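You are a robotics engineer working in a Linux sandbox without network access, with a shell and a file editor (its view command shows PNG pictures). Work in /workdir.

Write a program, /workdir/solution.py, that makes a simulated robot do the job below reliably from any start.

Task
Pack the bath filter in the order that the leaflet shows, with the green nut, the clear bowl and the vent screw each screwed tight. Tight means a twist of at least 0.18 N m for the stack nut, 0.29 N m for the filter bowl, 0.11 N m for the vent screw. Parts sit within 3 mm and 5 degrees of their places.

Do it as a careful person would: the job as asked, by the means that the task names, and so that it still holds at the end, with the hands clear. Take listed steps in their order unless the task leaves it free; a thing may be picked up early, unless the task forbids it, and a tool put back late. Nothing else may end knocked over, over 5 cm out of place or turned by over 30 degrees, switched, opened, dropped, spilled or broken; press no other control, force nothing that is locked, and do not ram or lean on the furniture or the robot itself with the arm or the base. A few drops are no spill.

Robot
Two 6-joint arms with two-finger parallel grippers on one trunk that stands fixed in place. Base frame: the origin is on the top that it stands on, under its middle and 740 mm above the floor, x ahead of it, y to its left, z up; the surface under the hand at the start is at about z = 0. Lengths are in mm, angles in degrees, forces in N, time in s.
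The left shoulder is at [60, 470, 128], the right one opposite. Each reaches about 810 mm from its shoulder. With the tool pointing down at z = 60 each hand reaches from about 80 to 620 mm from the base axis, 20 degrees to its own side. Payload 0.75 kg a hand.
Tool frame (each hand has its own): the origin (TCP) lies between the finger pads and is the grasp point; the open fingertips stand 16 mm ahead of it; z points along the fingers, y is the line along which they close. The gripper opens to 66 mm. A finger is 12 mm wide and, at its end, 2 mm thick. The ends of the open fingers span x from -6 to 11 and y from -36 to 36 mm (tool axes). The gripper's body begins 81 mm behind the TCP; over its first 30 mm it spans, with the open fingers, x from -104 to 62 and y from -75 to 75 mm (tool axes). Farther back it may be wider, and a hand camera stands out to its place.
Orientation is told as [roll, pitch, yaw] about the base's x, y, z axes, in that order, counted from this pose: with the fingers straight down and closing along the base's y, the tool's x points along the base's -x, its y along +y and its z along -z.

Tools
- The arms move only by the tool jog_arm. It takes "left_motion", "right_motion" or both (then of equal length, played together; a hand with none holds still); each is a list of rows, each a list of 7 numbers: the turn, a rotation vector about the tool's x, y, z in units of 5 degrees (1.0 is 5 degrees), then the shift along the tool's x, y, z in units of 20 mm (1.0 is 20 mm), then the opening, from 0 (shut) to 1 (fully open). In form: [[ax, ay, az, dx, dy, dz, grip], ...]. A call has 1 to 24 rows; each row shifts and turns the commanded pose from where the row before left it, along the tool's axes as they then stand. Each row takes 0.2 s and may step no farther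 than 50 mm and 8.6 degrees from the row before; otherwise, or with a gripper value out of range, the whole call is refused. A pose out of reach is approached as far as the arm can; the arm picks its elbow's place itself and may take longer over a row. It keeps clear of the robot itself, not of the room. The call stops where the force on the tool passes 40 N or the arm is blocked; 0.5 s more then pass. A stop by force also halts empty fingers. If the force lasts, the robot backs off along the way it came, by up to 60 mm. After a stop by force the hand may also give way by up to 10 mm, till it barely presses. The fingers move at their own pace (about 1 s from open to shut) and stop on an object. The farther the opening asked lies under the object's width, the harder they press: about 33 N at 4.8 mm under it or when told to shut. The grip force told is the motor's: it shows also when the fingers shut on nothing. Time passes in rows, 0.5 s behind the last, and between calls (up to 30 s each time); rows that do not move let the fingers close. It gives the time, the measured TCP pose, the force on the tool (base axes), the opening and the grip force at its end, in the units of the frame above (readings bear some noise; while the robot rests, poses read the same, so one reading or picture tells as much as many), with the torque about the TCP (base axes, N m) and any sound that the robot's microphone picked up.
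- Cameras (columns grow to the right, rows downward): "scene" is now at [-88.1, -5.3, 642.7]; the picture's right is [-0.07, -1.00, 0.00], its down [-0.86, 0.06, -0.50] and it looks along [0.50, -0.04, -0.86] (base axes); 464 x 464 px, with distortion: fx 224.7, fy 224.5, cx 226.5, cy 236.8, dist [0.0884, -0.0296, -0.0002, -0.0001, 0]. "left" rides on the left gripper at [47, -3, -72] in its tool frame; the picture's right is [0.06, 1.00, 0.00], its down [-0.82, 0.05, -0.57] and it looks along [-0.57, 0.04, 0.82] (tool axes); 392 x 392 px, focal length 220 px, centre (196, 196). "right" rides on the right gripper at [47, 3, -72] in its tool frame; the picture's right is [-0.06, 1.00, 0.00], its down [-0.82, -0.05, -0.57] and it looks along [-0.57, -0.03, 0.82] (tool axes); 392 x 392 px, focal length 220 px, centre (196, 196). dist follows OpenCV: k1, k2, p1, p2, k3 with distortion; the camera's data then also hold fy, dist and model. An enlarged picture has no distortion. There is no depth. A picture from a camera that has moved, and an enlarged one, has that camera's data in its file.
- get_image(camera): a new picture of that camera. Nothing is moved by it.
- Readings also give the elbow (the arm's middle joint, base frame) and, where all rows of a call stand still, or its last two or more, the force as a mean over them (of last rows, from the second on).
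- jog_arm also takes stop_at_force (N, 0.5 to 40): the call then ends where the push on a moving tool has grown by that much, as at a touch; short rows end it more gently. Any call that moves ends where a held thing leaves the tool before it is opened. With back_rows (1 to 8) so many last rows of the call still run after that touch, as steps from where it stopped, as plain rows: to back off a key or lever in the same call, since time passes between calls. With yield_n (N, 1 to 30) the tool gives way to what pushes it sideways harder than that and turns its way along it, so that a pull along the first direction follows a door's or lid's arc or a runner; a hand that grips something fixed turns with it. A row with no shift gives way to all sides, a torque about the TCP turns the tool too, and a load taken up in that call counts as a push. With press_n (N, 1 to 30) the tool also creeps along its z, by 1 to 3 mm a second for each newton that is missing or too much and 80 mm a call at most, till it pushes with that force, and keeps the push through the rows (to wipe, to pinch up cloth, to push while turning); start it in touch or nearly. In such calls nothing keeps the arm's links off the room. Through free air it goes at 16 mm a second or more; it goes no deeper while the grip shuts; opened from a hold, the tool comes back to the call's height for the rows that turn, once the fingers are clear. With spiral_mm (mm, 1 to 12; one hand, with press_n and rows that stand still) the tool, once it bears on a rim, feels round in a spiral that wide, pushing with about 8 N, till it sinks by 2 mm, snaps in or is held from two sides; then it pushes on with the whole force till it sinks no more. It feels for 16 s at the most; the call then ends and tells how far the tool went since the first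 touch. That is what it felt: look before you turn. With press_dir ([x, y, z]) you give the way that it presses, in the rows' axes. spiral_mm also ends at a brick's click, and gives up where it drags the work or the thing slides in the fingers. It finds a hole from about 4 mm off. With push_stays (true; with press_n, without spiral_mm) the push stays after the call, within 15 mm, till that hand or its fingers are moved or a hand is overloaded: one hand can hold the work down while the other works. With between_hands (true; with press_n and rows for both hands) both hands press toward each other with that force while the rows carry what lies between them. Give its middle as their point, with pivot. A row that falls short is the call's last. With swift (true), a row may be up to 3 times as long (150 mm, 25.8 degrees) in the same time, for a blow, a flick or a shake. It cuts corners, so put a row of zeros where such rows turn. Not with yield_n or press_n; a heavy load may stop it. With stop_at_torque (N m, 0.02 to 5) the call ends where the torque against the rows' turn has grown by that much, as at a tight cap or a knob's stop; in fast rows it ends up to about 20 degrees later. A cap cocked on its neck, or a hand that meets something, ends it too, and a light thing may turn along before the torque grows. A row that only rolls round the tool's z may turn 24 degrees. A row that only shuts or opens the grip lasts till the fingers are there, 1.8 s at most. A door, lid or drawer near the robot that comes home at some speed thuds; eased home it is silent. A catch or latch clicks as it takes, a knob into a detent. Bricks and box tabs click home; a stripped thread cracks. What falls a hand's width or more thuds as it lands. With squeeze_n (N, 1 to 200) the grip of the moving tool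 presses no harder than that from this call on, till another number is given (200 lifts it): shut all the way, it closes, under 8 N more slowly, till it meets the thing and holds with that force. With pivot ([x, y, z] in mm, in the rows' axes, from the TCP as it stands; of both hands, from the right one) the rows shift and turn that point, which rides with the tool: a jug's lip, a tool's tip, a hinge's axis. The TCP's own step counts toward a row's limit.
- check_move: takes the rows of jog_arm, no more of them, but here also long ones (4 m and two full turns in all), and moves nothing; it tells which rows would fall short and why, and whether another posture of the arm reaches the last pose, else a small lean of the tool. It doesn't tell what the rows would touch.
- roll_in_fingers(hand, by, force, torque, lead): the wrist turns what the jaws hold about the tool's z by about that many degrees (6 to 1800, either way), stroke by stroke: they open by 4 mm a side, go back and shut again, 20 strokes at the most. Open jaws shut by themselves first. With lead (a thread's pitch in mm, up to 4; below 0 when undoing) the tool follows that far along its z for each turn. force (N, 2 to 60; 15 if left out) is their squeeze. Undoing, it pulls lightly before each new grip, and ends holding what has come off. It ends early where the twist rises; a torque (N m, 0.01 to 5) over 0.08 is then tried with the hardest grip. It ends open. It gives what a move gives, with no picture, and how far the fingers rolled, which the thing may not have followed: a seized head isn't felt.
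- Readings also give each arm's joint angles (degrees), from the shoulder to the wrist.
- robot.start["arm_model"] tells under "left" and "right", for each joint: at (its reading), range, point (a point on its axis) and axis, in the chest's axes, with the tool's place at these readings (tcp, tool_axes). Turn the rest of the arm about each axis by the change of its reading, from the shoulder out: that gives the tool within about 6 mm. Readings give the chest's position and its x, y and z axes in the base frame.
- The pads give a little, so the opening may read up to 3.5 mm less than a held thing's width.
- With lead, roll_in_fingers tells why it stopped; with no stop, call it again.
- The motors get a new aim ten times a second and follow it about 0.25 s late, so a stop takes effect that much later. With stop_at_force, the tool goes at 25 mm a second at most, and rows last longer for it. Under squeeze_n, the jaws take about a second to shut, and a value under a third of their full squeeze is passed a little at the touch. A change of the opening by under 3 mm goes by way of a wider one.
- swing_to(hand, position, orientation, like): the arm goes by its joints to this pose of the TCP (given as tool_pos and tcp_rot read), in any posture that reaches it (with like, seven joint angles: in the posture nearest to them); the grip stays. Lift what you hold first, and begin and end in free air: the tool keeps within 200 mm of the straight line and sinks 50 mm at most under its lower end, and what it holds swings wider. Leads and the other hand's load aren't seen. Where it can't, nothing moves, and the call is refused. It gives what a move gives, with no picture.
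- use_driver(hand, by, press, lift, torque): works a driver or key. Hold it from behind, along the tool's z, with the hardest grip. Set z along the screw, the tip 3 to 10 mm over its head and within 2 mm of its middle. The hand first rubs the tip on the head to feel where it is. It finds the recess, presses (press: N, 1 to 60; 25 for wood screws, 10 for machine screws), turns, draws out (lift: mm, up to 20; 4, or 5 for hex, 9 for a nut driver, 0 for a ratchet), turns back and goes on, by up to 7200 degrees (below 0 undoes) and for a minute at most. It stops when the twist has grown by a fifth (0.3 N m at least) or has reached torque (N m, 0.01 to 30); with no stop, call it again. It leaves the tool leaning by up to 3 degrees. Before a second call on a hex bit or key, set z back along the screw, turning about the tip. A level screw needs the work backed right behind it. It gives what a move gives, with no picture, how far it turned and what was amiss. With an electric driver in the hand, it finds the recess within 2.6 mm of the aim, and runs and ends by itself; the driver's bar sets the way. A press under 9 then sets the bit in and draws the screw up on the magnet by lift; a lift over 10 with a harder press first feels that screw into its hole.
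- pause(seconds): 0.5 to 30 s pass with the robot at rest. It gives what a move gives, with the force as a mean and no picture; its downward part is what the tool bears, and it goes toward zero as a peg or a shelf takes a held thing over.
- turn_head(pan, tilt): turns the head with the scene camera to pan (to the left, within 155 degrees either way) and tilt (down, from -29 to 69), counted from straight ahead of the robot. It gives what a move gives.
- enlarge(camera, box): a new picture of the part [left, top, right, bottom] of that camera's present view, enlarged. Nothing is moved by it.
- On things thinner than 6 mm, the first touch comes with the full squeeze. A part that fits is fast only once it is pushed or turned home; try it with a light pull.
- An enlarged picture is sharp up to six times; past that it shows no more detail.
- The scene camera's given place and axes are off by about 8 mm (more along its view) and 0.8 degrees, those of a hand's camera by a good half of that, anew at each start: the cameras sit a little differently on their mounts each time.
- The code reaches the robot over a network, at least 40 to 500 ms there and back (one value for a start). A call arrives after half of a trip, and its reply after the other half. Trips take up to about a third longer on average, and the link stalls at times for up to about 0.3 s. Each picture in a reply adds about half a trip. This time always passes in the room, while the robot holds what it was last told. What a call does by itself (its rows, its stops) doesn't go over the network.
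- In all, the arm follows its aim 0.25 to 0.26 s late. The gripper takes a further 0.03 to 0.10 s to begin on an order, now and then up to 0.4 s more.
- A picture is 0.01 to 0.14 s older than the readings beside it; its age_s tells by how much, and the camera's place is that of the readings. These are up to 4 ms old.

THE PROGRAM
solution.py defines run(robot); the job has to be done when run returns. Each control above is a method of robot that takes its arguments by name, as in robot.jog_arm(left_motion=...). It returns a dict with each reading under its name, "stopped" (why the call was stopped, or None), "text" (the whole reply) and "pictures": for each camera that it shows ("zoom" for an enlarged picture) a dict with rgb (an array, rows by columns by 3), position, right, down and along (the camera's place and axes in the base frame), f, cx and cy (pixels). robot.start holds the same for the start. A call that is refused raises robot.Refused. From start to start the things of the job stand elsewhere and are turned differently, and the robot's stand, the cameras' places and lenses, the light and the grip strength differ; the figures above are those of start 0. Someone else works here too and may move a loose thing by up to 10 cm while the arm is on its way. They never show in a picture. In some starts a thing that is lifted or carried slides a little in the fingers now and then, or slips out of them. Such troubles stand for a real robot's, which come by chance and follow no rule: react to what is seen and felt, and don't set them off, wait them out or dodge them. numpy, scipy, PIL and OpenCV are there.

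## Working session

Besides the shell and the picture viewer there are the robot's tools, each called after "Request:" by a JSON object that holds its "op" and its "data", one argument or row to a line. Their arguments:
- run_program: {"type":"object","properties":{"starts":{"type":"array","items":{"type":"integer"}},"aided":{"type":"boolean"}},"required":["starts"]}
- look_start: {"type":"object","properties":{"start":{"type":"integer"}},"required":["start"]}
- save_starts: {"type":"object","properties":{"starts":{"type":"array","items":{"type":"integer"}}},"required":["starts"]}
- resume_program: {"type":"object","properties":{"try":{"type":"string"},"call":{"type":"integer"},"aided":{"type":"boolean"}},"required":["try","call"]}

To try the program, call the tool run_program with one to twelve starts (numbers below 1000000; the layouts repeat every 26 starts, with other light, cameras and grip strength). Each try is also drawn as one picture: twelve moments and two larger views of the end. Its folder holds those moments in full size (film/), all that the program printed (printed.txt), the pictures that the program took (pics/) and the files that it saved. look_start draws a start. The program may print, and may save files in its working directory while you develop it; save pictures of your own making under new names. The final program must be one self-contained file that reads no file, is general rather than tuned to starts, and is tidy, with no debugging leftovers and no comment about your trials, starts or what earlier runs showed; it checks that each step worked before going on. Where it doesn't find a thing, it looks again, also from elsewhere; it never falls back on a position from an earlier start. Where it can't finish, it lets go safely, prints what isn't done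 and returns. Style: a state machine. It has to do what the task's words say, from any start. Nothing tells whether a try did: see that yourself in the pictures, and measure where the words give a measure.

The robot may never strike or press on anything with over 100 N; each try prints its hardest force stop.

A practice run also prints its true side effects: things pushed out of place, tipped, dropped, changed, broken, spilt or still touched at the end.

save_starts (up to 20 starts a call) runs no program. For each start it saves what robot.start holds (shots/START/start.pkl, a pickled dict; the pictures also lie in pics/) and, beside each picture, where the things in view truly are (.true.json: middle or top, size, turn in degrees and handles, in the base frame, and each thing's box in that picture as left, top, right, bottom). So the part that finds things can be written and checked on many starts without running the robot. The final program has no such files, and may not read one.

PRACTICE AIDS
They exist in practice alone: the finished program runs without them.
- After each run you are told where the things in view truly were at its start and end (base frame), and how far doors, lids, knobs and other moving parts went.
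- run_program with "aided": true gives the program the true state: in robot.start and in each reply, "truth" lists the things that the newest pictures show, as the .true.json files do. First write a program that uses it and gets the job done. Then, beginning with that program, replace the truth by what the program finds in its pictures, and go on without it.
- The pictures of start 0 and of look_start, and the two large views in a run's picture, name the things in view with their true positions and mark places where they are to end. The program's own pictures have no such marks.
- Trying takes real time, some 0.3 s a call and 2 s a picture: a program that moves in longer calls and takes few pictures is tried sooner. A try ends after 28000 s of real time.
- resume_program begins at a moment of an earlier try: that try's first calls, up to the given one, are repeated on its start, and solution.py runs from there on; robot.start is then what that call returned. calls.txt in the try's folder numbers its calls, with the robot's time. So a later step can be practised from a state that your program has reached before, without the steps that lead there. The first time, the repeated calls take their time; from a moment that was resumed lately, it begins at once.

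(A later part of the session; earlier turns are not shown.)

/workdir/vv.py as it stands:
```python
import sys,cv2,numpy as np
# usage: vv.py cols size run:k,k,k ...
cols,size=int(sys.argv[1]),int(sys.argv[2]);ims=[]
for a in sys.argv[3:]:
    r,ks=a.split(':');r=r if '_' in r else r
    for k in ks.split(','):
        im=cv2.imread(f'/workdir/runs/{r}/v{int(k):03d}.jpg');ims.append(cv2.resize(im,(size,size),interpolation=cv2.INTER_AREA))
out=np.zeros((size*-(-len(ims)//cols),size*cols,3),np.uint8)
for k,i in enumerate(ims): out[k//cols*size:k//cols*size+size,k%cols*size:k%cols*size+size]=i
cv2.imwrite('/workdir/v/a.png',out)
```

```bash
cd /workdir && awk '$1>=388 && $1<=399' runs/045_start122/replies.txt | cut -c1-260 | sed 's/left_//g'; awk '$1>=382 && $1<=404' runs/045_start122/log.txt | cut -c1-100; python3 vv.py 4 400 045_start122:1,2,$(grep -E "^ (394) .*rod \[v" runs/045_start122/log.txt | sed 's/.*\[v\([0-9]*\)\]/\1/' | paste -sd,)
```

```text
388 jog_arm {'motion': 1} tool_pos=[361.0, -51.0, 176.1] tcp_rot=[-4.2, -25.8, -57.5] force=[-1.5, 3.1, -2.6] moment=[0.07, 0.08, -0.02] width=40.8 grip_force=33.2 joint angles=[58.8, 33.4, 0.0, 54.7, 4.0, 66.1, -0.5]
389 jog_arm {'motion': 5} tool_pos=[361.7, -51.9, 172.1] tcp_rot=[-4.2, -26.4, -57.4] force=[7.9, -12.3, 9.3] moment=[0.37, 0.09, 0.01] width=40.8 grip_force=33.5 joint angles=[58.8, 33.2, 0.0, 56.0, 4.0, 64.4, -0.6]
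390 jog_arm {'motion': 4} tool_pos=[358.9, -50.7, 204.2] tcp_rot=[-4.6, -26.0, -57.7] force=[-10.7, 14.8, -5.3] moment=[-0.19, -0.27, 0.06] width=40.8 grip_force=33.1 joint angles=[58.8, 33.4, 0.0, 49.4, 4.4, 71.2, -0.5]
391 get_image {'camera': 'left'} 
392 enlarge {'camera': 'left', 'box': [109, 46, 295, 232]} 
393 get_image {'camera': 'right'} 
394 enlarge {'camera': 'right', 'box': [166, 176, 242, 252]} 
395 jog_arm {'motion': 3} tool_pos=[361.4, -51.1, 191.3] tcp_rot=[-4.2, -26.0, -57.6] force=[9.9, -17.2, 3.5] moment=[0.18, 0.26, -0.03] width=40.8 grip_force=32.8 joint angles=[58.8, 33.6, 0.0, 51.6, 3.9, 68.9, -0.4]
396 jog_arm {'motion': 3} tool_pos=[361.8, -50.8, 173.9] tcp_rot=[-4.2, -25.5, -57.3] force=[-3.3, 4.7, 0.1] moment=[-0.05, 0.03, 0.03] width=40.8 grip_force=33.2 joint angles=[58.8, 33.7, 0.0, 54.5, 3.9, 66.3, -0.3]
397 jog_arm {'motion': 1} tool_pos=[361.4, -51.1, 177.7] tcp_rot=[-4.1, -25.6, -57.6] force=[-3.8, 6.4, -5.9] moment=[-0.2, -0.26, 0.04] width=40.8 grip_force=33.3 joint angles=[58.8, 33.7, 0.0, 53.9, 3.9, 66.9, -0.5]
398 jog_arm {'motion': 5} tool_pos=[361.8, -51.9, 172.1] tcp_rot=[-4.1, -26.3, -57.6] force=[5.5, -10.1, 9.2] moment=[0.37, 0.14, 0.01] width=40.8 grip_force=33.2 joint angles=[58.8, 33.2, 0.0, 55.9, 4.0, 64.5, -0.7]
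399 jog_arm {'motion': 4} tool_pos=[360.2, -50.6, 202.8] tcp_rot=[-4.2, -25.7, -57.9] force=[-10.1, 15.0, -6.7] moment=[-0.27, -0.11, 0.03] width=40.8 grip_force=33.4 joint angles=[58.8, 34.0, 0.0, 48.6, 4.0, 71.8, -0.5]
 382    0.0   error left [ 0.06  0.04 -0.21]
 382    0.0   error right [ 0.12 -0.09 -0.39]
 382    0.0 rod [v53]
 382    0.0 rod [v54]
 382    0.0 held 40.80 ([-0.87 -2.85  3.11], 0.86, 0.72, 0.76)
 382    0.0 == insert 7
 384  611.0   sink [ 0.06 -1.1   0.7 ]
 384  611.0   centre [ 0.06 -1.1   0.7 ]
 385  612.0   centre [-1.3  -0.72  0.46]
 386  613.2   centre [-0.43 -0.65  1.34]
 387  614.2   centre [ 0.4  -0.34  1.83]
 388  615.2   centre [0.25 0.22 1.64]
 389  617.0 entered [-0.97  0.27  1.68]
 389  617.0 == align 7
 394    0.0   error left [ 0.09  0.06 -0.54]
 394    0.0   error right [ 0.07 -0.05 -0.11]
 394    0.0 rod [v55]
 394    0.0 rod [v56]
 394    0.0 held 40.80 ([ 2.33 -2.34  2.07], 0.47, 0.72, 0.78)
 394    0.0 == insert 7
 396  623.6   sink [ 0.35 -0.63  3.54]
 396  623.6   centre [ 0.35 -0.63  3.54]
 397  624.6   centre [ 0.21 -0.22 -0.26]
 398  626.4 entered [-0.75  0.08  1.41]
 398  626.4 == align 7
 403    0.0   error left [0.17 0.11 0.02]
 403    0.0   error right [ 0.07 -0.05 -0.16]
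 403    0.0 rod [v57]
 403    0.0 rod [v58]
 403    0.0 held 40.80 ([ 2.71 -2.28  1.24], 0.36, 0.72, 0.78)
 403    0.0 == insert 7
```

View /workdir/v/a.png

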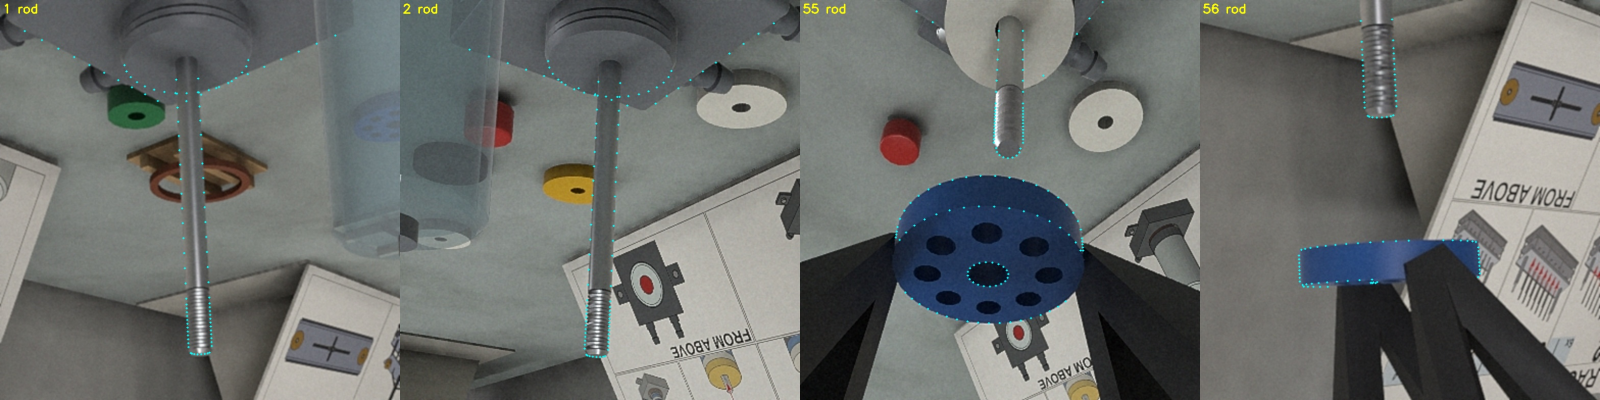

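```bash
cd /workdir && ls && wc -l src/*.py && cat build.sh && ls runs | tail -30
```

```text
__pycache__
an1.py
an2.py
an3.py
an36.py
an36b.py
an36c.py
an4.py
an5.py
an6.py
an7.py
build.sh
chk.py
dev.py
devrun.py
dig.py
e1.py
e2.py
e3.py
e40.py
e41.py
e42.py
e43.py
e44.py
ed.py
exp2.py
exp3.py
exp4.py
exp5.py
kin.py
lib.py
mont.py
montage.py
ov.py
pics
runs
shots
solution.py
src
src_v1
src_v2
src_v3
src_v4
src_v5
start0
t1.py
t10.py
t11.py
t12.py
t13.py
t14.py
t15.py
t16.py
t17.py
t18.py
t19.py
t2.py
t20.py
t21.py
t22.py
t23.py
t3.py
t4.py
t5.py
t6.py
t7.py
t8.py
t9.py
t_cal.py
t_fing.py
t_fing2.py
t_head.py
t_model.py
tm.py
v
vv.py
x1.py
x2.py
x3.py
xw.py
   132 src/a_geometry.py
   625 src/b_vision.py
   202 src/c_calib.py
   173 src/d_world.py
   150 src/e_arm.py
   240 src/f_plan.py
   625 src/g_job.py
    13 src/h_run.py
  2160 total
#!/bin/sh
# usage: build.sh [extra files]  -> solution.py
cd /workdir; cat src/[a-z]_*.py "$@" > solution.py; python3 -m py_compile solution.py
041_start21
041_start23
041_start24
041_start25
041_start4
043_start17
044_start104
044_start105
044_start106
044_start107
044_start108
044_start109
044_start110
044_start111
044_start112
044_start113
044_start114
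044_start115
045_start116
045_start117
045_start118
045_start119
045_start120
045_start121
045_start122
045_start123
045_start124
045_start125
045_start131
045_start138
```

```bash
cd /workdir && cat src/a_geometry.py src/b_vision.py
```

```text
"""Packs the bath filter.

Lengths are in mm and angles in degrees. "True" poses lie in the frame of the bench, as the
cameras see it; "read" poses are what the motors report. A calibration made from the first
pictures turns the one into the other.
"""
from dataclasses import dataclass, field, replace
from itertools import islice

import cv2
import numpy as np
from scipy import ndimage
from scipy.optimize import least_squares
from scipy.spatial.transform import Rotation

# ---------------------------------------------------------------------------- geometry

UP = np.array([0.0, 0.0, 1.0])
TOOL_DOWN = np.diag([-1.0, 1.0, -1.0])
HANDS = ("right", "left")
SHOULDER = {"left": np.array([60.0, 470.0, 128.0]), "right": np.array([60.0, -470.0, 128.0])}
UPPER_ARM = np.array([59.6, 0.0, 300.0])
FOREARM = 300.0
WRIST_TO_TCP = 200.0
FINGERTIP = 16.0
FULL_OPENING = 66.0
JOINT_RANGE = np.array([[-170, -95, 26, -165, 18, -165], [170, 66, 156, 165, 122, 165]], float)


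def norm(v):
    return np.linalg.norm(v, axis=-1)


def unit(v):
    return v / norm(v)[..., None]


def turn(vector):
    """The rotation matrix of a rotation vector."""
    return cv2.Rodrigues(np.radians(np.asarray(vector, float)))[0]


def turn_vector(matrix):
    return np.degrees(Rotation.from_matrix(matrix).as_rotvec())


def about_y(angle):
    c, s = np.cos(np.radians(angle)), np.sin(np.radians(angle))
    return np.array([[c, 0, s], [0, 1, 0], [-s, 0, c]])


def about_z(angle):
    c, s = np.cos(np.radians(angle)), np.sin(np.radians(angle))
    return np.array([[c, -s, 0], [s, c, 0], [0, 0, 1]])


def from_rpy(angles):
    return Rotation.from_euler("xyz", angles, degrees=True).as_matrix() @ TOOL_DOWN


def to_rpy(axes):
    return Rotation.from_matrix(axes @ TOOL_DOWN).as_euler("xyz", degrees=True)


def bearing(v):
    return np.degrees(np.arctan2(v[1], v[0]))


def angle_between(a, b):
    return np.degrees(np.arccos(np.clip(unit(a) @ unit(b), -1, 1)))


def at_height(points, z):
    return np.asarray(points) * [1, 1, 0] + z * UP


def leaning(heading, lean, spin=0.0):
    """Tool axes with the fingers pointing down and by `lean` toward `heading`.

    The camera trails on the low side, unless the tool is spun about its own axis.
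    """
    return about_z(heading) @ about_y(-lean) @ TOOL_DOWN @ about_z(spin)


def outward(hand, point):
    """The heading in which this arm stretches to the point."""
    return bearing(point - SHOULDER[hand])


def chain(hand, q):
    """Elbow, wrist, TCP, tool axes and the three pitch axes at the six joint angles q."""
    upper = about_z(q[0]) @ about_y(q[1])
    fore = upper @ about_y(q[2])
    rolled = fore @ about_z(q[3])
    tool = rolled @ about_y(q[4]) @ about_z(q[5])
    elbow = SHOULDER[hand] + upper @ UPPER_ARM
    wrist = elbow + FOREARM * fore[:, 2]
    return elbow, wrist, wrist + WRIST_TO_TCP * tool[:, 2], tool, (upper[:, 1], fore[:, 1], rolled[:, 1])


def forward(hand, q):
    return chain(hand, q)[2:4]


def inverse(hand, p, axes):
    """Joint angles for a pose, elbow up; a pose too far gives the stretched arm."""
    w = p - WRIST_TO_TCP * axes[:, 2] - SHOULDER[hand]
    upper = norm(UPPER_ARM)
    crank = np.degrees(np.arctan2(UPPER_ARM[0], UPPER_ARM[2]))
    bend = np.arccos(np.clip((w @ w - upper ** 2 - FOREARM ** 2) / (2 * upper * FOREARM), -1, 1))
    rise = np.arctan2(np.hypot(w[0], w[1]), w[2]) - np.arctan2(FOREARM * np.sin(bend), upper + FOREARM * np.cos(bend))
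    q = [bearing(w), np.degrees(rise) - crank, np.degrees(bend) + crank]
    m = (about_z(q[0]) @ about_y(q[1] + q[2])).T @ axes
    wrist = np.arctan2(m[1, 2], m[0, 2]), np.arccos(np.clip(m[2, 2], -1, 1)), np.arctan2(m[2, 1], -m[2, 0])
    return np.r_[q, np.degrees(wrist)]


def in_range(q):
    return bool(np.all((q >= JOINT_RANGE[0]) & (q <= JOINT_RANGE[1])))


def gravity_load(hand, q):
    """Rough torques (N m) that the arm's own weight puts on its joints."""
    elbow, wrist, _, tool, pitch = chain(hand, q)
    shoulder = SHOULDER[hand]
    masses = np.array([0.8, 0.7, 0.9])
    centres = np.array([(shoulder + elbow) / 2, (elbow + wrist) / 2, wrist + 80 * tool[:, 2]])
    load = np.zeros(6)
    for k, (joint, pivot) in enumerate(((1, shoulder), (2, elbow), (4, wrist))):
        arm = masses[k:] @ (centres[k:] - pivot)
        load[joint] = 0.00981 * (arm[0] * pitch[k][1] - arm[1] * pitch[k][0])
    return load


# ---------------------------------------------------------------------------- the parts


@dataclass(frozen=True)
class Shape:
    """A round part. `low` and `high` are the heights of its body as it stands loose, on a stem if it has one."""
    radius: float
    low: float
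    high: float
    bore: float
    count: int = 1
    stem: float = 0.0
    tumbles: tuple = ()  # the other tilts at which it can rest

    @property
    def half(self):
        return (self.high - self.low) / 2

    @property
    def middle(self):
        return (self.high + self.low) / 2

    @property
    def sole(self):
        """How far its lowest point lies under its middle."""
        return self.middle if self.stem else self.half


SHAPES = {
    "seal ring": Shape(28.8, 12, 15.6, 24.2),
    "grid disc": Shape(21, 0, 8, 4.5, 5),
    "felt pad": Shape(21, 0, 8, 4.5, 3),
    "carbon pad": Shape(21, 0, 8, 4.5, 2),
    "press disc": Shape(21, 0, 8, 4.5),
    "stack nut": Shape(13.7, 4, 14, 4.2, stem=7.5, tumbles=(90, 180)),
    "vent screw": Shape(11.9, 7, 21, 0, stem=3.7, tumbles=(38, 90, 180)),
}
BOWL = Shape(28.8, 0, 130, 3.7)
BOWL_FOOT, BOWL_SHOULDER, TUBE_RADIUS, NIPPLE_RADIUS = 16.8, 122.0, 27.7, 9.0
ALL_SHAPES = {**SHAPES, "filter bowl": BOWL, "nipple": Shape(NIPPLE_RADIUS, BOWL_SHOULDER, BOWL.high, BOWL.bore)}


def sections(kind):
    """A part as a pile of cylinders: radius, and lower and upper end counted from its middle."""
    if kind == "filter bowl":
        ends = np.array([0, BOWL_FOOT, BOWL_SHOULDER, BOWL.high]) - BOWL.middle
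        return list(zip((BOWL.radius, TUBE_RADIUS, NIPPLE_RADIUS), ends, ends[1:]))
    shape = ALL_SHAPES[kind]
    return [(shape.stem, -shape.sole, -shape.half)] * (shape.stem > 0) + [(shape.radius, -shape.half, shape.half)]


def resting_height(kind, tilt):
    """How high a part's middle is when it touches the bench at this tilt."""
    c, s = np.cos(np.radians(tilt)), np.sin(np.radians(tilt))
    return max(radius * s - end * c for radius, *ends in sections(kind) for end in ends)


# The head: its box, the threaded boss on it and the rod, with their heights over the bench.
BOX_HALF, BOX_TOP = 44.6, 28.4
BOSS_RADIUS, BOSS_TOP = 22.0, 43.6
ROD_RADIUS, ROD_END_RADIUS, ROD_COLLAR, ROD_TOP = 3.87, 3.2, 131.0, 148.6

# The part of the bench on which the things of the job may lie.
BENCH_X = (-10.0, 620.0)
BENCH_Y = (-560.0, 320.0)
ROBOT_FEET = ((np.zeros(2), 45.0), (SHOULDER["left"][:2], 100.0), (SHOULDER["right"][:2], 100.0))

# ---------------------------------------------------------------------------- pictures

# A finger's outline in the tool frame: x, y beyond the pad, z.
FINGER = np.array([[x, y, z] for z, xs, ys in ((16.5, (-2, 8.5), (0, 2)), (-20, (-9, 15), (0, 21)), (-55, (-28, 33), (0, 26)))
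                   for x in xs for y in ys], float)


def solid(cylinders, centre=np.zeros(3), axes=np.eye(3), margin=1.0):
    """A screen: a test of which points lie in this pile of cylinders."""
    def contains(points):
        local = (points - centre) @ axes
        r, z = norm(local[..., :2]), local[..., 2]
        return np.any([(r < radius + margin) & (z > low - margin) & (z < high + margin) for radius, low, high in cylinders], axis=0)
    return contains


def fingers(p, axes, opening, margin=1.0):
    """A screen: a test of which points lie in the fingers of a hand."""
    def contains(points):
        x, y, z = np.moveaxis((points - p) @ axes, -1, 0)
        low, high, thick = (np.interp(z, (-55, -20, 16.5), bound) for bound in ((-28, -10, -4), (33, 16, 9), (26, 21, 2)))
        beyond = np.abs(y) - opening / 2
        return (z < 16.5 + margin) & (x > low - margin) & (x < high + margin) & (beyond > -margin) & (beyond < thick + margin)
    return contains


def hidden(points, eye, screens):
    steps = np.r_[0.5:20:1.2, 20:70:3.0]
    sightlines = points[:, None] + steps[:, None] * unit(eye - points)[:, None]
    return np.any([np.zeros(len(points), bool)] + [screen(sightlines).any(1) for screen in screens], axis=0)


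class View:
    """One picture, with colours relative to the bench's, and the camera that took it."""

    def __init__(self, picture, camera, arm=None):
        self.camera = camera
        self.rgb = np.array(picture["rgb"], np.uint8)
        self.size = self.rgb.shape[0]
        self.focal = np.array([picture["f"], picture.get("fy", picture["f"])])
        self.centre = np.array([picture["cx"], picture["cy"]])
        self.dist = picture.get("dist")
        self.told = (np.array(picture["position"], float),
                     np.array([picture[k] for k in ("right", "down", "along")], float).T)
        self.eye, self.axes = self.told
        self.joints = None if arm is None else arm.joints_of_camera(*self.told)
        self.opening = None if arm is None else arm.opening
        self.tool = None
        self.bench = self.colour = None
        self.cues = {}
        self.masks = {}
        self.screens = []

    def local(self, points):
        return (points - self.eye) @ self.axes

    def project(self, points):
        c = self.local(points)
        xy = c[..., :2] / np.maximum(c[..., 2:], 1e-3)
        if self.dist is not None:
            r2 = np.minimum((xy ** 2).sum(-1, keepdims=True), 3.0)
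            xy = xy * (1 + self.dist[0] * r2 + self.dist[1] * r2 ** 2)
        return xy * self.focal + self.centre

    def pixels_per_mm(self, point):
        return self.focal[0] / max(self.local(point)[2], 1.0)

    def inside(self, uv, margin=2):
        u, v = uv[..., 0], uv[..., 1]
        return (np.minimum(u, v) > margin) & (np.maximum(u, v) < self.size - margin)

    @staticmethod
    def sample(image, uv):
        uv = (np.clip(uv, -10, 5000) - 0.5).astype(np.float32)
        flat = uv if uv.ndim == 3 else uv.reshape(1, -1, 2)
        out = cv2.remap(image, flat[..., 0], flat[..., 1], cv2.INTER_LINEAR, borderMode=cv2.BORDER_REPLICATE)
        return out.reshape(uv.shape[:-1] + image.shape[2:]).astype(np.float32, copy=False)

    def shows(self, points, margin=2.0):
        """Which points lie in the picture, and `margin` mm clear of this camera's own fingers."""
        uv = self.project(points)
        shown = self.inside(uv) & (self.local(points)[..., 2] > 20)
        if self.tool is None:
            return shown
        p, axes = self.tool
        key = tuple(np.round(self.local(p) / 0.3))
        if key not in self.masks:
            free = np.ones((self.size, self.size), np.uint8)
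            for side in (-1, 1):
                corners = p + ((FINGER + [0, self.opening / 2, 0]) * [1, side, 1]) @ axes.T
                cv2.fillConvexPoly(free, cv2.convexHull(np.clip(self.project(corners), -3e4, 3e4).astype(np.int32)), 0)
            self.masks = {key: np.minimum(cv2.distanceTransform(free, cv2.DIST_L2, 3) / self.pixels_per_mm(p), 99)}
        return shown & (self.sample(self.masks[key], uv) > margin)

    def unscreened(self, points):
        """Which points lie in the picture with none of its screens before them."""
        return self.inside(self.project(points)) & ~hidden(points, self.eye, self.screens)

    def bench_colour(self):
        """The bench's colour in this picture, or None where too little of it shows."""
        grid = np.stack(np.meshgrid(np.arange(80, 500, 5.0), np.arange(-400, 250, 5.0), [0.0]), -1).reshape(-1, 3)
        uv = self.project(grid)
        values = self.sample(self.rgb, uv[self.inside(uv)]) if self.inside(uv).sum() > 300 else np.zeros((0, 3))
        values = values[(values.mean(1) > 65) & (np.ptp(values, axis=1) < 0.22 * values.mean(1))]
        return np.median(values, axis=0) if len(values) > 250 else None

    def bench_colour_in(self, zoom):
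        """The bench's colour in an enlarged part of this picture, which is exposed anew."""
        pixels = np.stack(np.meshgrid(*[np.linspace(10, zoom.size - 10, 30)] * 2), -1)
        rays = np.dstack([(pixels - zoom.centre) / zoom.focal, np.ones((30, 30))])
        here = self.sample(self.rgb, self.project(zoom.eye + 100 * rays @ zoom.axes.T))
        return self.bench * np.median((zoom.sample(zoom.rgb, pixels) + 1) / (here + 1), axis=(0, 1))

    def balance(self, bench):
        self.bench = bench
        self.colour = cv2.GaussianBlur(self.rgb.astype(np.float32), (0, 0), 0.7) / bench.astype(np.float32)
        self.cues = {}

    def cue(self, kind):
        """How much each pixel has the colour of that kind of part: about 1 on it, 0 on the bench."""
        if kind not in self.cues:
            r, g, b = np.moveaxis(self.colour, 2, 0)
            light = (r + g + b) / 3
            scale = light + 0.15
            rules = {
                "grid disc": lambda: (b - r) / scale / 0.62,
                "felt pad": lambda: (np.minimum(np.minimum(r, g), b) - 1) / 0.33,
                "carbon pad": lambda: (1 - np.maximum(np.maximum(r, g), b) - 2 * np.maximum(b - r - 0.12, 0)) / 0.6,
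                "press disc": lambda: (g - b - 0.3 * np.abs(r - 1.3 * g)) / scale / 0.65,
                "stack nut": lambda: (g - np.maximum(r, b)) / scale / 0.32,
                "vent screw": lambda: (r - g - 1.5 * np.abs(g - b)) / scale / 0.8,
                "seal ring": lambda: (r - g - np.abs(g - b)) / scale / 0.27,
                "head": lambda: cv2.GaussianBlur((b - g) / scale * (np.abs(b - r) < 0.2) * (light > 0.5), (0, 0), 1.0) / 0.055,
                "dark": lambda: -2 * np.log(light + 0.05) - 0.8,
            }
            self.cues = {kind: np.clip(rules.get(kind, rules["dark"])(), -1.5, 1.5).astype(np.float32)}
        return self.cues[kind]

    def shades(self):
        """Brightness and hue in three channels, for edges that have no known colour."""
        if "shades" not in self.cues:
            r, g, b = np.moveaxis(np.log(self.colour + 0.2), 2, 0)
            self.cues["shades"] = np.dstack([2 * (r + g + b) / 3, 4 * (r - b), 3 * (r + b - 2 * g)])
        return self.cues["shades"]


@dataclass
class Outline:
    """Points of a model's edges, the edges' directions, and the way from the thing outward."""
    points: np.ndarray
    along: np.ndarray
    outward: np.ndarray

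    def __add__(self, other):
        return Outline(*(np.vstack(pair) for pair in zip(self.fields(), other.fields())))

    def __getitem__(self, chosen):
        return Outline(*(values[chosen] for values in self.fields()))

    def fields(self):
        return self.points, self.along, self.outward


def circle(radius, z, count=48):
    a = (np.arange(count) + 0.5) * 2 * np.pi / count
    out = np.stack([np.cos(a), np.sin(a), 0 * a], -1)
    return Outline(radius * out + [0, 0, z], np.cross(UP, out), out)


def facing(outline, eye):
< truncated lines 372-465 >
... = view.sample(image, uv[:, None] + offsets[None, :, None] * normal[:, None])
    blur = max(1.5, 0.25 * reach)
    slope = -ndimage.gaussian_filter1d(profile, blur, axis=1, order=1, mode="nearest")
    slope = slope if image.ndim == 2 else norm(slope)
    favoured = slope * np.exp(-0.4 * (offsets / reach) ** 2)
    rows, best = np.arange(len(uv)), favoured[:, 3:-3].argmax(1) + 3
    before, peak, after = (slope[rows, best + k] for k in (-1, 0, 1))
    shift = np.clip(0.5 * (before - after) / np.minimum(before - 2 * peak + after, -1e-6), -1, 1)
    return uv + (offsets[best] + step * shift)[:, None] * normal, normal, peak * 2.5 * np.hypot(blur, 2.0)


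def solve(residual, x, prior, scale, rounds=4):
    """A few robust Gauss-Newton steps; `prior` gives each unknown's spread about zero."""
    for _ in range(rounds):
        r = residual(x)
        jacobian = np.stack([(residual(x + 0.01 * e) - r) / 0.01 for e in np.eye(len(x))], 1)
        weight = 1 / (1 + (r / scale) ** 2) / scale ** 2
        normal = jacobian.T @ (weight[:, None] * jacobian) + np.diag(1 / prior ** 2)
        x = x - np.linalg.solve(normal, jacobian.T @ (weight * r) + x / prior ** 2)
    return x


@dataclass
class Fit:
    """A thing's place and axes as found in pictures, with the share of its outline seen and matched."""
    kind: str
    centre: np.ndarray
    axes: np.ndarray
    visible: float
    support: float

    @property
    def tilt(self):
        return angle_between(self.axes[:, 2], UP)


def fit_outline(views, kind, centre, axes=np.eye(3), reach=4.0, spread=(8.0, 8.0, 8.0), tilt=0.0, yaw=0.0, by_colour=True):
    """Moves a thing's outline onto the edges in the pictures, starting `reach` mm off at most.

    `spread`, `tilt` and `yaw` tell how far it may be from the given place and axes.
    It goes by the edge of the thing's own colour, or else by all its rims.
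    """
    prior = np.r_[spread, tilt, tilt, yaw]
    free = np.eye(6)[prior > 0]
    x = np.zeros(len(free))

    def pose(x):
        full = x @ free
        return centre + full[:3], turn(full[3:]) @ axes

    def misfit(x):
        origin, frame = pose(x)
        return np.concatenate([((view.project(origin + points @ frame.T) - found) * normal).sum(1) / span
                               for view, points, found, normal, span in edges])

    for stage in (1, 2 / 3, 1 / 3, 0):
        origin, frame = pose(x)
        edges, total, seen = [], 0, 0
        for view in views:
            outline = (part_outline if by_colour else rims)(kind, (view.eye - origin) @ frame)
            total += len(outline.points)
            outline = outline[(view.shows if by_colour else view.unscreened)(origin + outline.points @ frame.T)]
            if len(outline.points) < 10:
                continue
            seen += len(outline.points)
            ppm = view.pixels_per_mm(origin + outline.points.mean(0) @ frame.T)
            fine = max(1.3, 0.3 * ppm)
            span = fine * max(reach * ppm / fine, 1) ** stage
            found, normal, height = trace(view, view.cue(kind) if by_colour else view.shades(), origin + outline.points @ frame.T,
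                                          outline.along @ frame.T, outline.outward @ frame.T, span)
            strong = height > (0.22 if by_colour else 0.08)
            edges.append((view, outline.points[strong], found[strong], normal[strong], span))
        if sum(len(edge[1]) for edge in edges) < 8:
            return None
        x = solve(misfit, x, prior[prior > 0], 0.35, 3)
    return Fit(kind, *pose(x), seen / total, (np.abs(misfit(x)) < 0.6).sum() / seen)


def fit_lying(view, kind, centre):
    """Finds a part near `centre` in the attitude, of those in which it can rest, that fits the picture best."""
    options = []
    for tilt in (0, *ALL_SHAPES[kind].tumbles):
        for toward in range(0, 360, 10) if tilt % 180 else [0]:
            axes = about_z(toward) @ about_y(tilt)
            fit = fit_outline([view], kind, on_level(view.eye, centre, resting_height(kind, tilt)), axes, spread=(6, 6, 3))
            close = fit and fit_outline([view], kind, fit.centre, axes, 1.5, (1, 1, 1), by_colour=False)
            if close:
                options.append((fit.support + close.support + 0.05 * (tilt == 0), fit))
    return max(options, key=lambda option: option[0], default=(0, None))[1]


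def rim_match(view, kind, centre, axes, shifts):
    """How strong the edges are under a thing's rims, at each of these shifts."""
    outline = rims(kind, (view.eye - centre) @ axes)
    outline = outline[view.unscreened(centre + outline.points @ axes.T)]
    if len(outline.points) < 10:
        return np.zeros(len(shifts))
    points = centre + outline.points @ axes.T
    across = 0.7 * unit(np.cross(outline.along @ axes.T, points - view.eye) + 1e-9)
    one, other = (view.sample(view.shades(), view.project(points + side * across + shifts[:, None])) for side in (-1, 1))
    return np.sqrt(np.minimum(norm(one - other), 0.5)).mean(1)


def shift_grid(*spans):
    """All sums of multiples of the given directions; a span is a direction, its reach and its step."""
    steps = np.meshgrid(*[np.arange(-reach, reach + step / 2, step) for _, reach, step in spans])
    return np.stack(steps, -1).reshape(-1, len(spans)) @ np.array([direction for direction, _, _ in spans])


def fit_held(own, side, kind, centre, axes, most_swing):
    """How a part lies between the fingers, which it may have slid and swung in.

    The holding hand's own picture gives the line on which it lies, the one from the side its place along that line.
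    """
    pinch = own.tool[1][:, 1]
    if kind == "filter bowl":
        slides = shift_grid((np.cross(pinch, UP), 8, 1), (UP, 20, 1)) - 8 * UP
        centre = centre + slides[rim_match(side, kind, centre, axes, slides).argmax()]
    ray = unit(centre - own.eye)
    shifts = shift_grid((pinch, 1.5, 0.75), (np.cross(ray, pinch), 9.6, 0.8), (ray, 4, 4))
    steps = shift_grid((np.array([1.0, 0]), 8, 0.5), (np.array([0, 1.0]), 3.5, 0.5))
    options = []
    for swing in np.linspace(-most_swing, most_swing, 15):
        frame = turn(swing * pinch) @ axes
        match = rim_match(own, kind, centre, frame, shifts) - 0.002 * norm(shifts)
        fit = fit_outline([own], kind, centre + shifts[match.argmax()], frame, 1.5, (2.0, 2.0, 2.0), by_colour=False)
        if fit:
            ray = unit(fit.centre - own.eye)
            beside = rim_match(side, kind, fit.centre, frame, steps @ [ray, UP]) - 0.002 * norm(steps)
            deeper, higher = steps[beside.argmax()]
            options.append((match.max() + beside.max() - 0.002 * abs(swing), fit.centre + deeper * ray, frame, higher))
    if not options:
        return None
    _, centre, axes, higher = max(options, key=lambda option: option[0])
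    side.eye = side.eye - higher * UP
    return fit_outline([own, side], kind, centre, axes, 1.2, (3.0, 3.0, 3.0), 4.0, by_colour=False)


def camera_error(view, kind, centre, axes, reach):
    """How far a camera truly lies beside and over its reckoned place, to judge by a fixed thing in its picture."""
    ray = unit(view.axes @ np.r_[(view.size / 2 - view.centre) / view.focal, 1])
    across = unit(np.cross(ray, UP))
    shifts = shift_grid((across, reach, 0.5), (UP, reach, 0.5))
    match = rim_match(view, kind, centre, axes, shifts) * (1 - 0.1 * (norm(shifts) / reach) ** 2)
    fit = fit_outline([view], kind, centre + shifts[match.argmax()], axes, 1.0, (1.0, 1.0, 1.0), by_colour=False)
    if fit is None or fit.support < 0.4:
        return None
    error = centre - fit.centre
    return error - ray * (error[:2] @ ray[:2]) / (ray[:2] @ ray[:2])


def fit_on_filter(views, kind, centre, highest):
    """Finds a part that sits on the filter at its place, or up to `highest` over it."""
    shifts = np.arange(-3, highest, 0.5)[:, None] * UP
    start = centre + shifts[sum(rim_match(view, kind, centre, np.eye(3), shifts) for view in views).argmax()]
    tilt = 6.0 if kind == "seal ring" else 0.0
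    return fit_outline(views, kind, start, reach=1.5, spread=(0.7, 0.7, 2.0), tilt=tilt, by_colour=False)


def disc_on_top(view, centre):
    """The kind of disc whose colour shows where the top of a disc with this middle would be."""
    face = centre + np.vstack([circle(radius, SHAPES["felt pad"].half, 24).points for radius in (8, 13, 18)])
    pixels = view.project(face[view.shows(face)])
    if len(pixels) < 12:
        return None
    coloured = ("grid disc", "carbon pad", "press disc")
    return next((kind for kind in coloured if np.median(view.sample(view.cue(kind), pixels)) > 0.5), "felt pad")


def wall_colour(view, fit):
    """How much the wall of a found part has that part's colour."""
    wall = circle(SHAPES[fit.kind].radius, 0)
    points = fit.centre + wall[facing(wall, view.eye - fit.centre)].points
    return view.sample(view.cue(fit.kind), view.project(points)).mean()


class Plan:
    """A picture laid on the level plane at height z, cut to what it shows of the bench."""

    CELL = 2.5

    def __init__(self, view, z, around=None, within=None):
        bounds = (BENCH_X, BENCH_Y) if around is None else [(c - within - 40, c + within + 40) for c in around[:2]]
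        xs, ys = (np.arange(*b, self.CELL) for b in bounds)
        grid = np.stack(np.meshgrid(xs, ys, [z], indexing="ij"), -1)[:, :, 0].astype(np.float32)
        uv = view.project(grid)
        rays = grid - view.eye
        valid = view.shows(grid, 3.0) & (-rays[..., 2] > 0.3 * norm(rays)) & (rays @ view.axes[:, 2] < view.focal[0] / 0.42)
        left, top, width, height = cv2.boundingRect(valid.astype(np.uint8))
        self.cut = np.s_[top:top + max(height, 1), left:left + max(width, 1)]
        self.view, self.points, self.uv, self.valid = view, grid, uv[self.cut], valid[self.cut].astype(np.float32)
        self.shares = {}

    def lay(self, image):
        return self.view.sample(image, self.uv)

    def mean(self, laid, inner, outer):
        """The mean over a ring about each point, and the share of that ring which the picture shows."""
        reach = int(outer / self.CELL)
        distance = self.CELL * np.hypot(*np.mgrid[-reach:reach + 1, -reach:reach + 1])
        kernel = ((distance >= inner) & (distance < outer)).astype(np.float32)
        kernel /= kernel.sum()
        if (inner, outer) not in self.shares:
            self.shares[inner, outer] = cv2.filter2D(self.valid, -1, kernel, borderType=cv2.BORDER_CONSTANT)
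        share = self.shares[inner, outer]
        total = cv2.filter2D(laid * self.valid, -1, kernel, borderType=cv2.BORDER_CONSTANT)
        return total / np.maximum(share, 0.05), share


def peaks(points, score, floor, most):
    """The best local maxima that lie off the robot's own feet."""
    tops = (score > floor) & (score == cv2.dilate(score, np.ones((13, 13), np.uint8)))
    for centre, radius in ROBOT_FEET:
        tops &= norm(points[..., :2] - centre) > radius
    return points[tops][np.argsort(-score[tops])[:most]].astype(float)


def find_parts(view, kinds=SHAPES, around=None, within=None):
    """The loose parts that a picture shows lying on the bench."""
    plan = Plan(view, 8.0, around, within)
    found = []
    for kind in kinds:
        shape = SHAPES[kind]
        cue = np.clip(plan.lay(view.cue(kind)), -0.3, 1.1)
        body, share = plan.mean(cue, shape.bore if kind == "seal ring" else 0, shape.radius - 0.5)
        rim, _ = plan.mean(cue, shape.radius + 3, shape.radius + 10)
        score = np.where((share > 0.55) & (body > 0.38), body - np.maximum(rim, -0.1), 0)
        for peak in peaks(plan.points[plan.cut], score, 0.28, shape.count + 5):
            guess = at_height(on_level(view.eye, peak, shape.high if kind == "felt pad" else shape.middle), shape.middle)
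            loose = 0.06 * norm(guess - view.eye)
            fit = fit_outline([view], kind, guess, spread=(loose,) * 3)
            if fit and fit.visible > 0.55 and fit.support > 0.6 and norm(fit.centre - guess) < 2 * loose:
                found.append(fit)
    return found


def spot_contrast(views, kind, z, radius, rim):
    """How much a spot at height z stands out from its rim in that cue, over all pictures, all over the bench."""
    total = weight = None
    for view in views:
        plan = Plan(view, z)
        if total is None:
            total, weight = np.zeros((2,) + plan.points.shape[:2], np.float32)
        cue = np.clip(plan.lay(view.cue(kind)), -0.7, 1.0)
        body, share = plan.mean(cue, 0, radius)
        total[plan.cut] += (share > 0.7) * (body - np.maximum(plan.mean(cue, *rim)[0], -0.7 if kind == "dark" else 0))
        weight[plan.cut] += share > 0.7
    return plan.points, total / (weight + 0.3)


def edge_match(views, kind, centre, axes, within):
    """Tries the outline at every level shift up to `within`; gives the best match and its place."""
    steps = np.arange(-within, within + 1, 2.0)
    shifts = np.stack(np.meshgrid(steps, steps, [0.0]), -1).reshape(-1, 1, 3)
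    total, count = 0.0, 10.0
    for view in views:
        outline = part_outline(kind, (view.eye - centre) @ axes)
        points, out = centre + outline.points @ axes.T + shifts, 1.6 * outline.outward @ axes.T
        inner, outer = (view.sample(view.cue(kind), view.project(points + side * out)) for side in (-1, 1))
        shown = view.shows(points)
        total, count = total + (np.clip(inner - outer, -0.2, 0.5) * shown).sum(1), count + shown.sum(1)
    best = np.argmax(total / count)
    return (total / count)[best], centre + shifts[best, 0], axes


def best_fit(views, kind, spots, within, yaws=(0,)):
    """The thing at that one of the spots where its outline matches best, if it matches well."""
    matches = []
    for spot in spots:
        showing = sorted((v for v in views if v.shows(spot[None], -1)[0]), key=lambda v: -v.pixels_per_mm(spot))[:6]
        matches += [(*edge_match(showing, kind, spot, about_z(yaw), within), showing) for yaw in yaws if showing]
    if not matches:
        return None
    match, centre, axes, showing = max(matches, key=lambda m: m[0])
    fit = fit_outline(showing, kind, centre, axes, spread=(4.0, 4.0, 2.0), yaw=5.0 * (len(yaws) > 1))
    return fit if fit and match > 0.2 and match * fit.support > 0.12 else None


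def find_head(views):
    spots = peaks(*spot_contrast(views, "head", BOX_TOP, 43, (68, 85)), 0.15, 3)
    return best_fit(views, "head", [at_height(spot, 0) for spot in spots], 22, range(-40, 41, 8))


def find_bowl(views):
    points, foot = spot_contrast(views, "dark", 9.0, 27, (33, 42))
    nipple = spot_contrast(views, "dark", 127.0, 9, (12, 22))[1]
    spots = peaks(points, np.maximum(foot, 0) * (np.maximum(nipple, 0) + 0.04), 0.01, 16)
    return best_fit(views, "filter bowl", [at_height(spot, BOWL.middle) for spot in spots], 10)


def on_level(eye, point, z):
    """Where the ray from the eye through the point meets the level z."""
    return eye + (point - eye) * (z - eye[2]) / (point[2] - eye[2])
```

```bash
cd /workdir && sed -n 195,300p src/b_vision.py
```

```text
                "grid disc": lambda: (b - r) / scale / 0.62,
                "felt pad": lambda: (np.minimum(np.minimum(r, g), b) - 1) / 0.33,
                "carbon pad": lambda: (1 - np.maximum(np.maximum(r, g), b) - 2 * np.maximum(b - r - 0.12, 0)) / 0.6,
                "press disc": lambda: (g - b - 0.3 * np.abs(r - 1.3 * g)) / scale / 0.65,
                "stack nut": lambda: (g - np.maximum(r, b)) / scale / 0.32,
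                "vent screw": lambda: (r - g - 1.5 * np.abs(g - b)) / scale / 0.8,
                "seal ring": lambda: (r - g - np.abs(g - b)) / scale / 0.27,
                "head": lambda: cv2.GaussianBlur((b - g) / scale * (np.abs(b - r) < 0.2) * (light > 0.5), (0, 0), 1.0) / 0.055,
                "dark": lambda: -2 * np.log(light + 0.05) - 0.8,
            }
            self.cues = {kind: np.clip(rules.get(kind, rules["dark"])(), -1.5, 1.5).astype(np.float32)}
        return self.cues[kind]

    def shades(self):
        """Brightness and hue in three channels, for edges that have no known colour."""
        if "shades" not in self.cues:
            r, g, b = np.moveaxis(np.log(self.colour + 0.2), 2, 0)
            self.cues["shades"] = np.dstack([2 * (r + g + b) / 3, 4 * (r - b), 3 * (r + b - 2 * g)])
        return self.cues["shades"]


@dataclass
class Outline:
    """Points of a model's edges, the edges' directions, and the way from the thing outward."""
    points: np.ndarray
    along: np.ndarray
    outward: np.ndarray

    def __add__(self, other):
        return Outline(*(np.vstack(pair) for pair in zip(self.fields(), other.fields())))

    def __getitem__(self, chosen):
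        return Outline(*(values[chosen] for values in self.fields()))

    def fields(self):
        return self.points, self.along, self.outward


def circle(radius, z, count=48):
    a = (np.arange(count) + 0.5) * 2 * np.pi / count
    out = np.stack([np.cos(a), np.sin(a), 0 * a], -1)
    return Outline(radius * out + [0, 0, z], np.cross(UP, out), out)


def facing(outline, eye):
    return ((eye - outline.points) * outline.outward).sum(1) > 0


def flanks(radius, low, high, eye, count=8):
    """The two lines along which an upright cylinder on the z axis ends, as seen from `eye`."""
    spread = np.degrees(np.arccos(min(radius / max(norm(eye[:2]), 1e-6), 1.0)))
    out = np.repeat([about_z(bearing(eye) + side * spread)[:, 0] for side in (-1, 1)], count, axis=0)
    heights = np.tile(np.linspace(low, high, count), 2)
    return Outline(radius * out + heights[:, None] * UP, np.tile(UP, (2 * count, 1)), out)


def box_edges(z):
    steps = np.linspace(-36, 36, 10)
    sides = np.repeat([about_z(a) for a in (0, 90, 180, 270)], len(steps), axis=0)
    along, out = sides[:, :, 1], sides[:, :, 0]
    return Outline(BOX_HALF * out + np.tile(steps, 4)[:, None] * along + z * UP, along, out)


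def silhouette(top, bottom, eye):
    near = facing(top, eye)
    return top[~near] + bottom[near]


def brow(top, eye):
    """The upper edge of a shaded wall that faces the eye."""
    return Outline(top.points, top.along, np.tile(UP, (len(top.points), 1)))[facing(top, eye)]


def bowl_outline(eye):
    sole = circle(BOWL.radius, -BOWL.half, 64)
    nipple = silhouette(circle(NIPPLE_RADIUS, BOWL.half, 24), circle(NIPPLE_RADIUS, BOWL_SHOULDER - BOWL.half, 24), eye)
    return nipple + sole[facing(sole, eye)] + brow(circle(BOWL.radius, BOWL_FOOT - BOWL.half, 64), eye)


def rod_outline(eye):
    edges = box_edges(BOX_TOP) + circle(BOSS_RADIUS, BOSS_TOP, 32) + circle(ROD_END_RADIUS, ROD_TOP, 16)
    return edges[~facing(edges, eye)] + flanks(ROD_RADIUS, 50, ROD_COLLAR - 1, eye, 16) \
        + flanks(ROD_RADIUS, ROD_COLLAR + 1, ROD_TOP - 2, eye, 12)


def part_outline(kind, eye):
    """The edges at which a thing's colour ends, in its own frame, as seen from `eye`."""
    if kind == "head":
        return box_edges(BOX_TOP)
    if kind == "filter bowl":
        return bowl_outline(eye)
    shape = SHAPES[kind]
    top, bottom = (circle(shape.radius, side * np.copysign(shape.half, eye[2])) for side in (1, -1))
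    if kind == "felt pad":
        return top
    near = facing(top, eye)
    outline = silhouette(top, bottom, eye)
    if shape.half > 5 and norm(eye[:2]) > 0.35 * eye[2]:
        outline += flanks(shape.radius, -0.6 * shape.half, 0.6 * shape.half, eye, 4)
    if kind == "seal ring":
        bore = circle(shape.bore, shape.half)[near] + circle(shape.bore, -shape.half)[~near]
        outline += Outline(bore.points, bore.along, -bore.outward)
    return outline


def rims(kind, eye):
```

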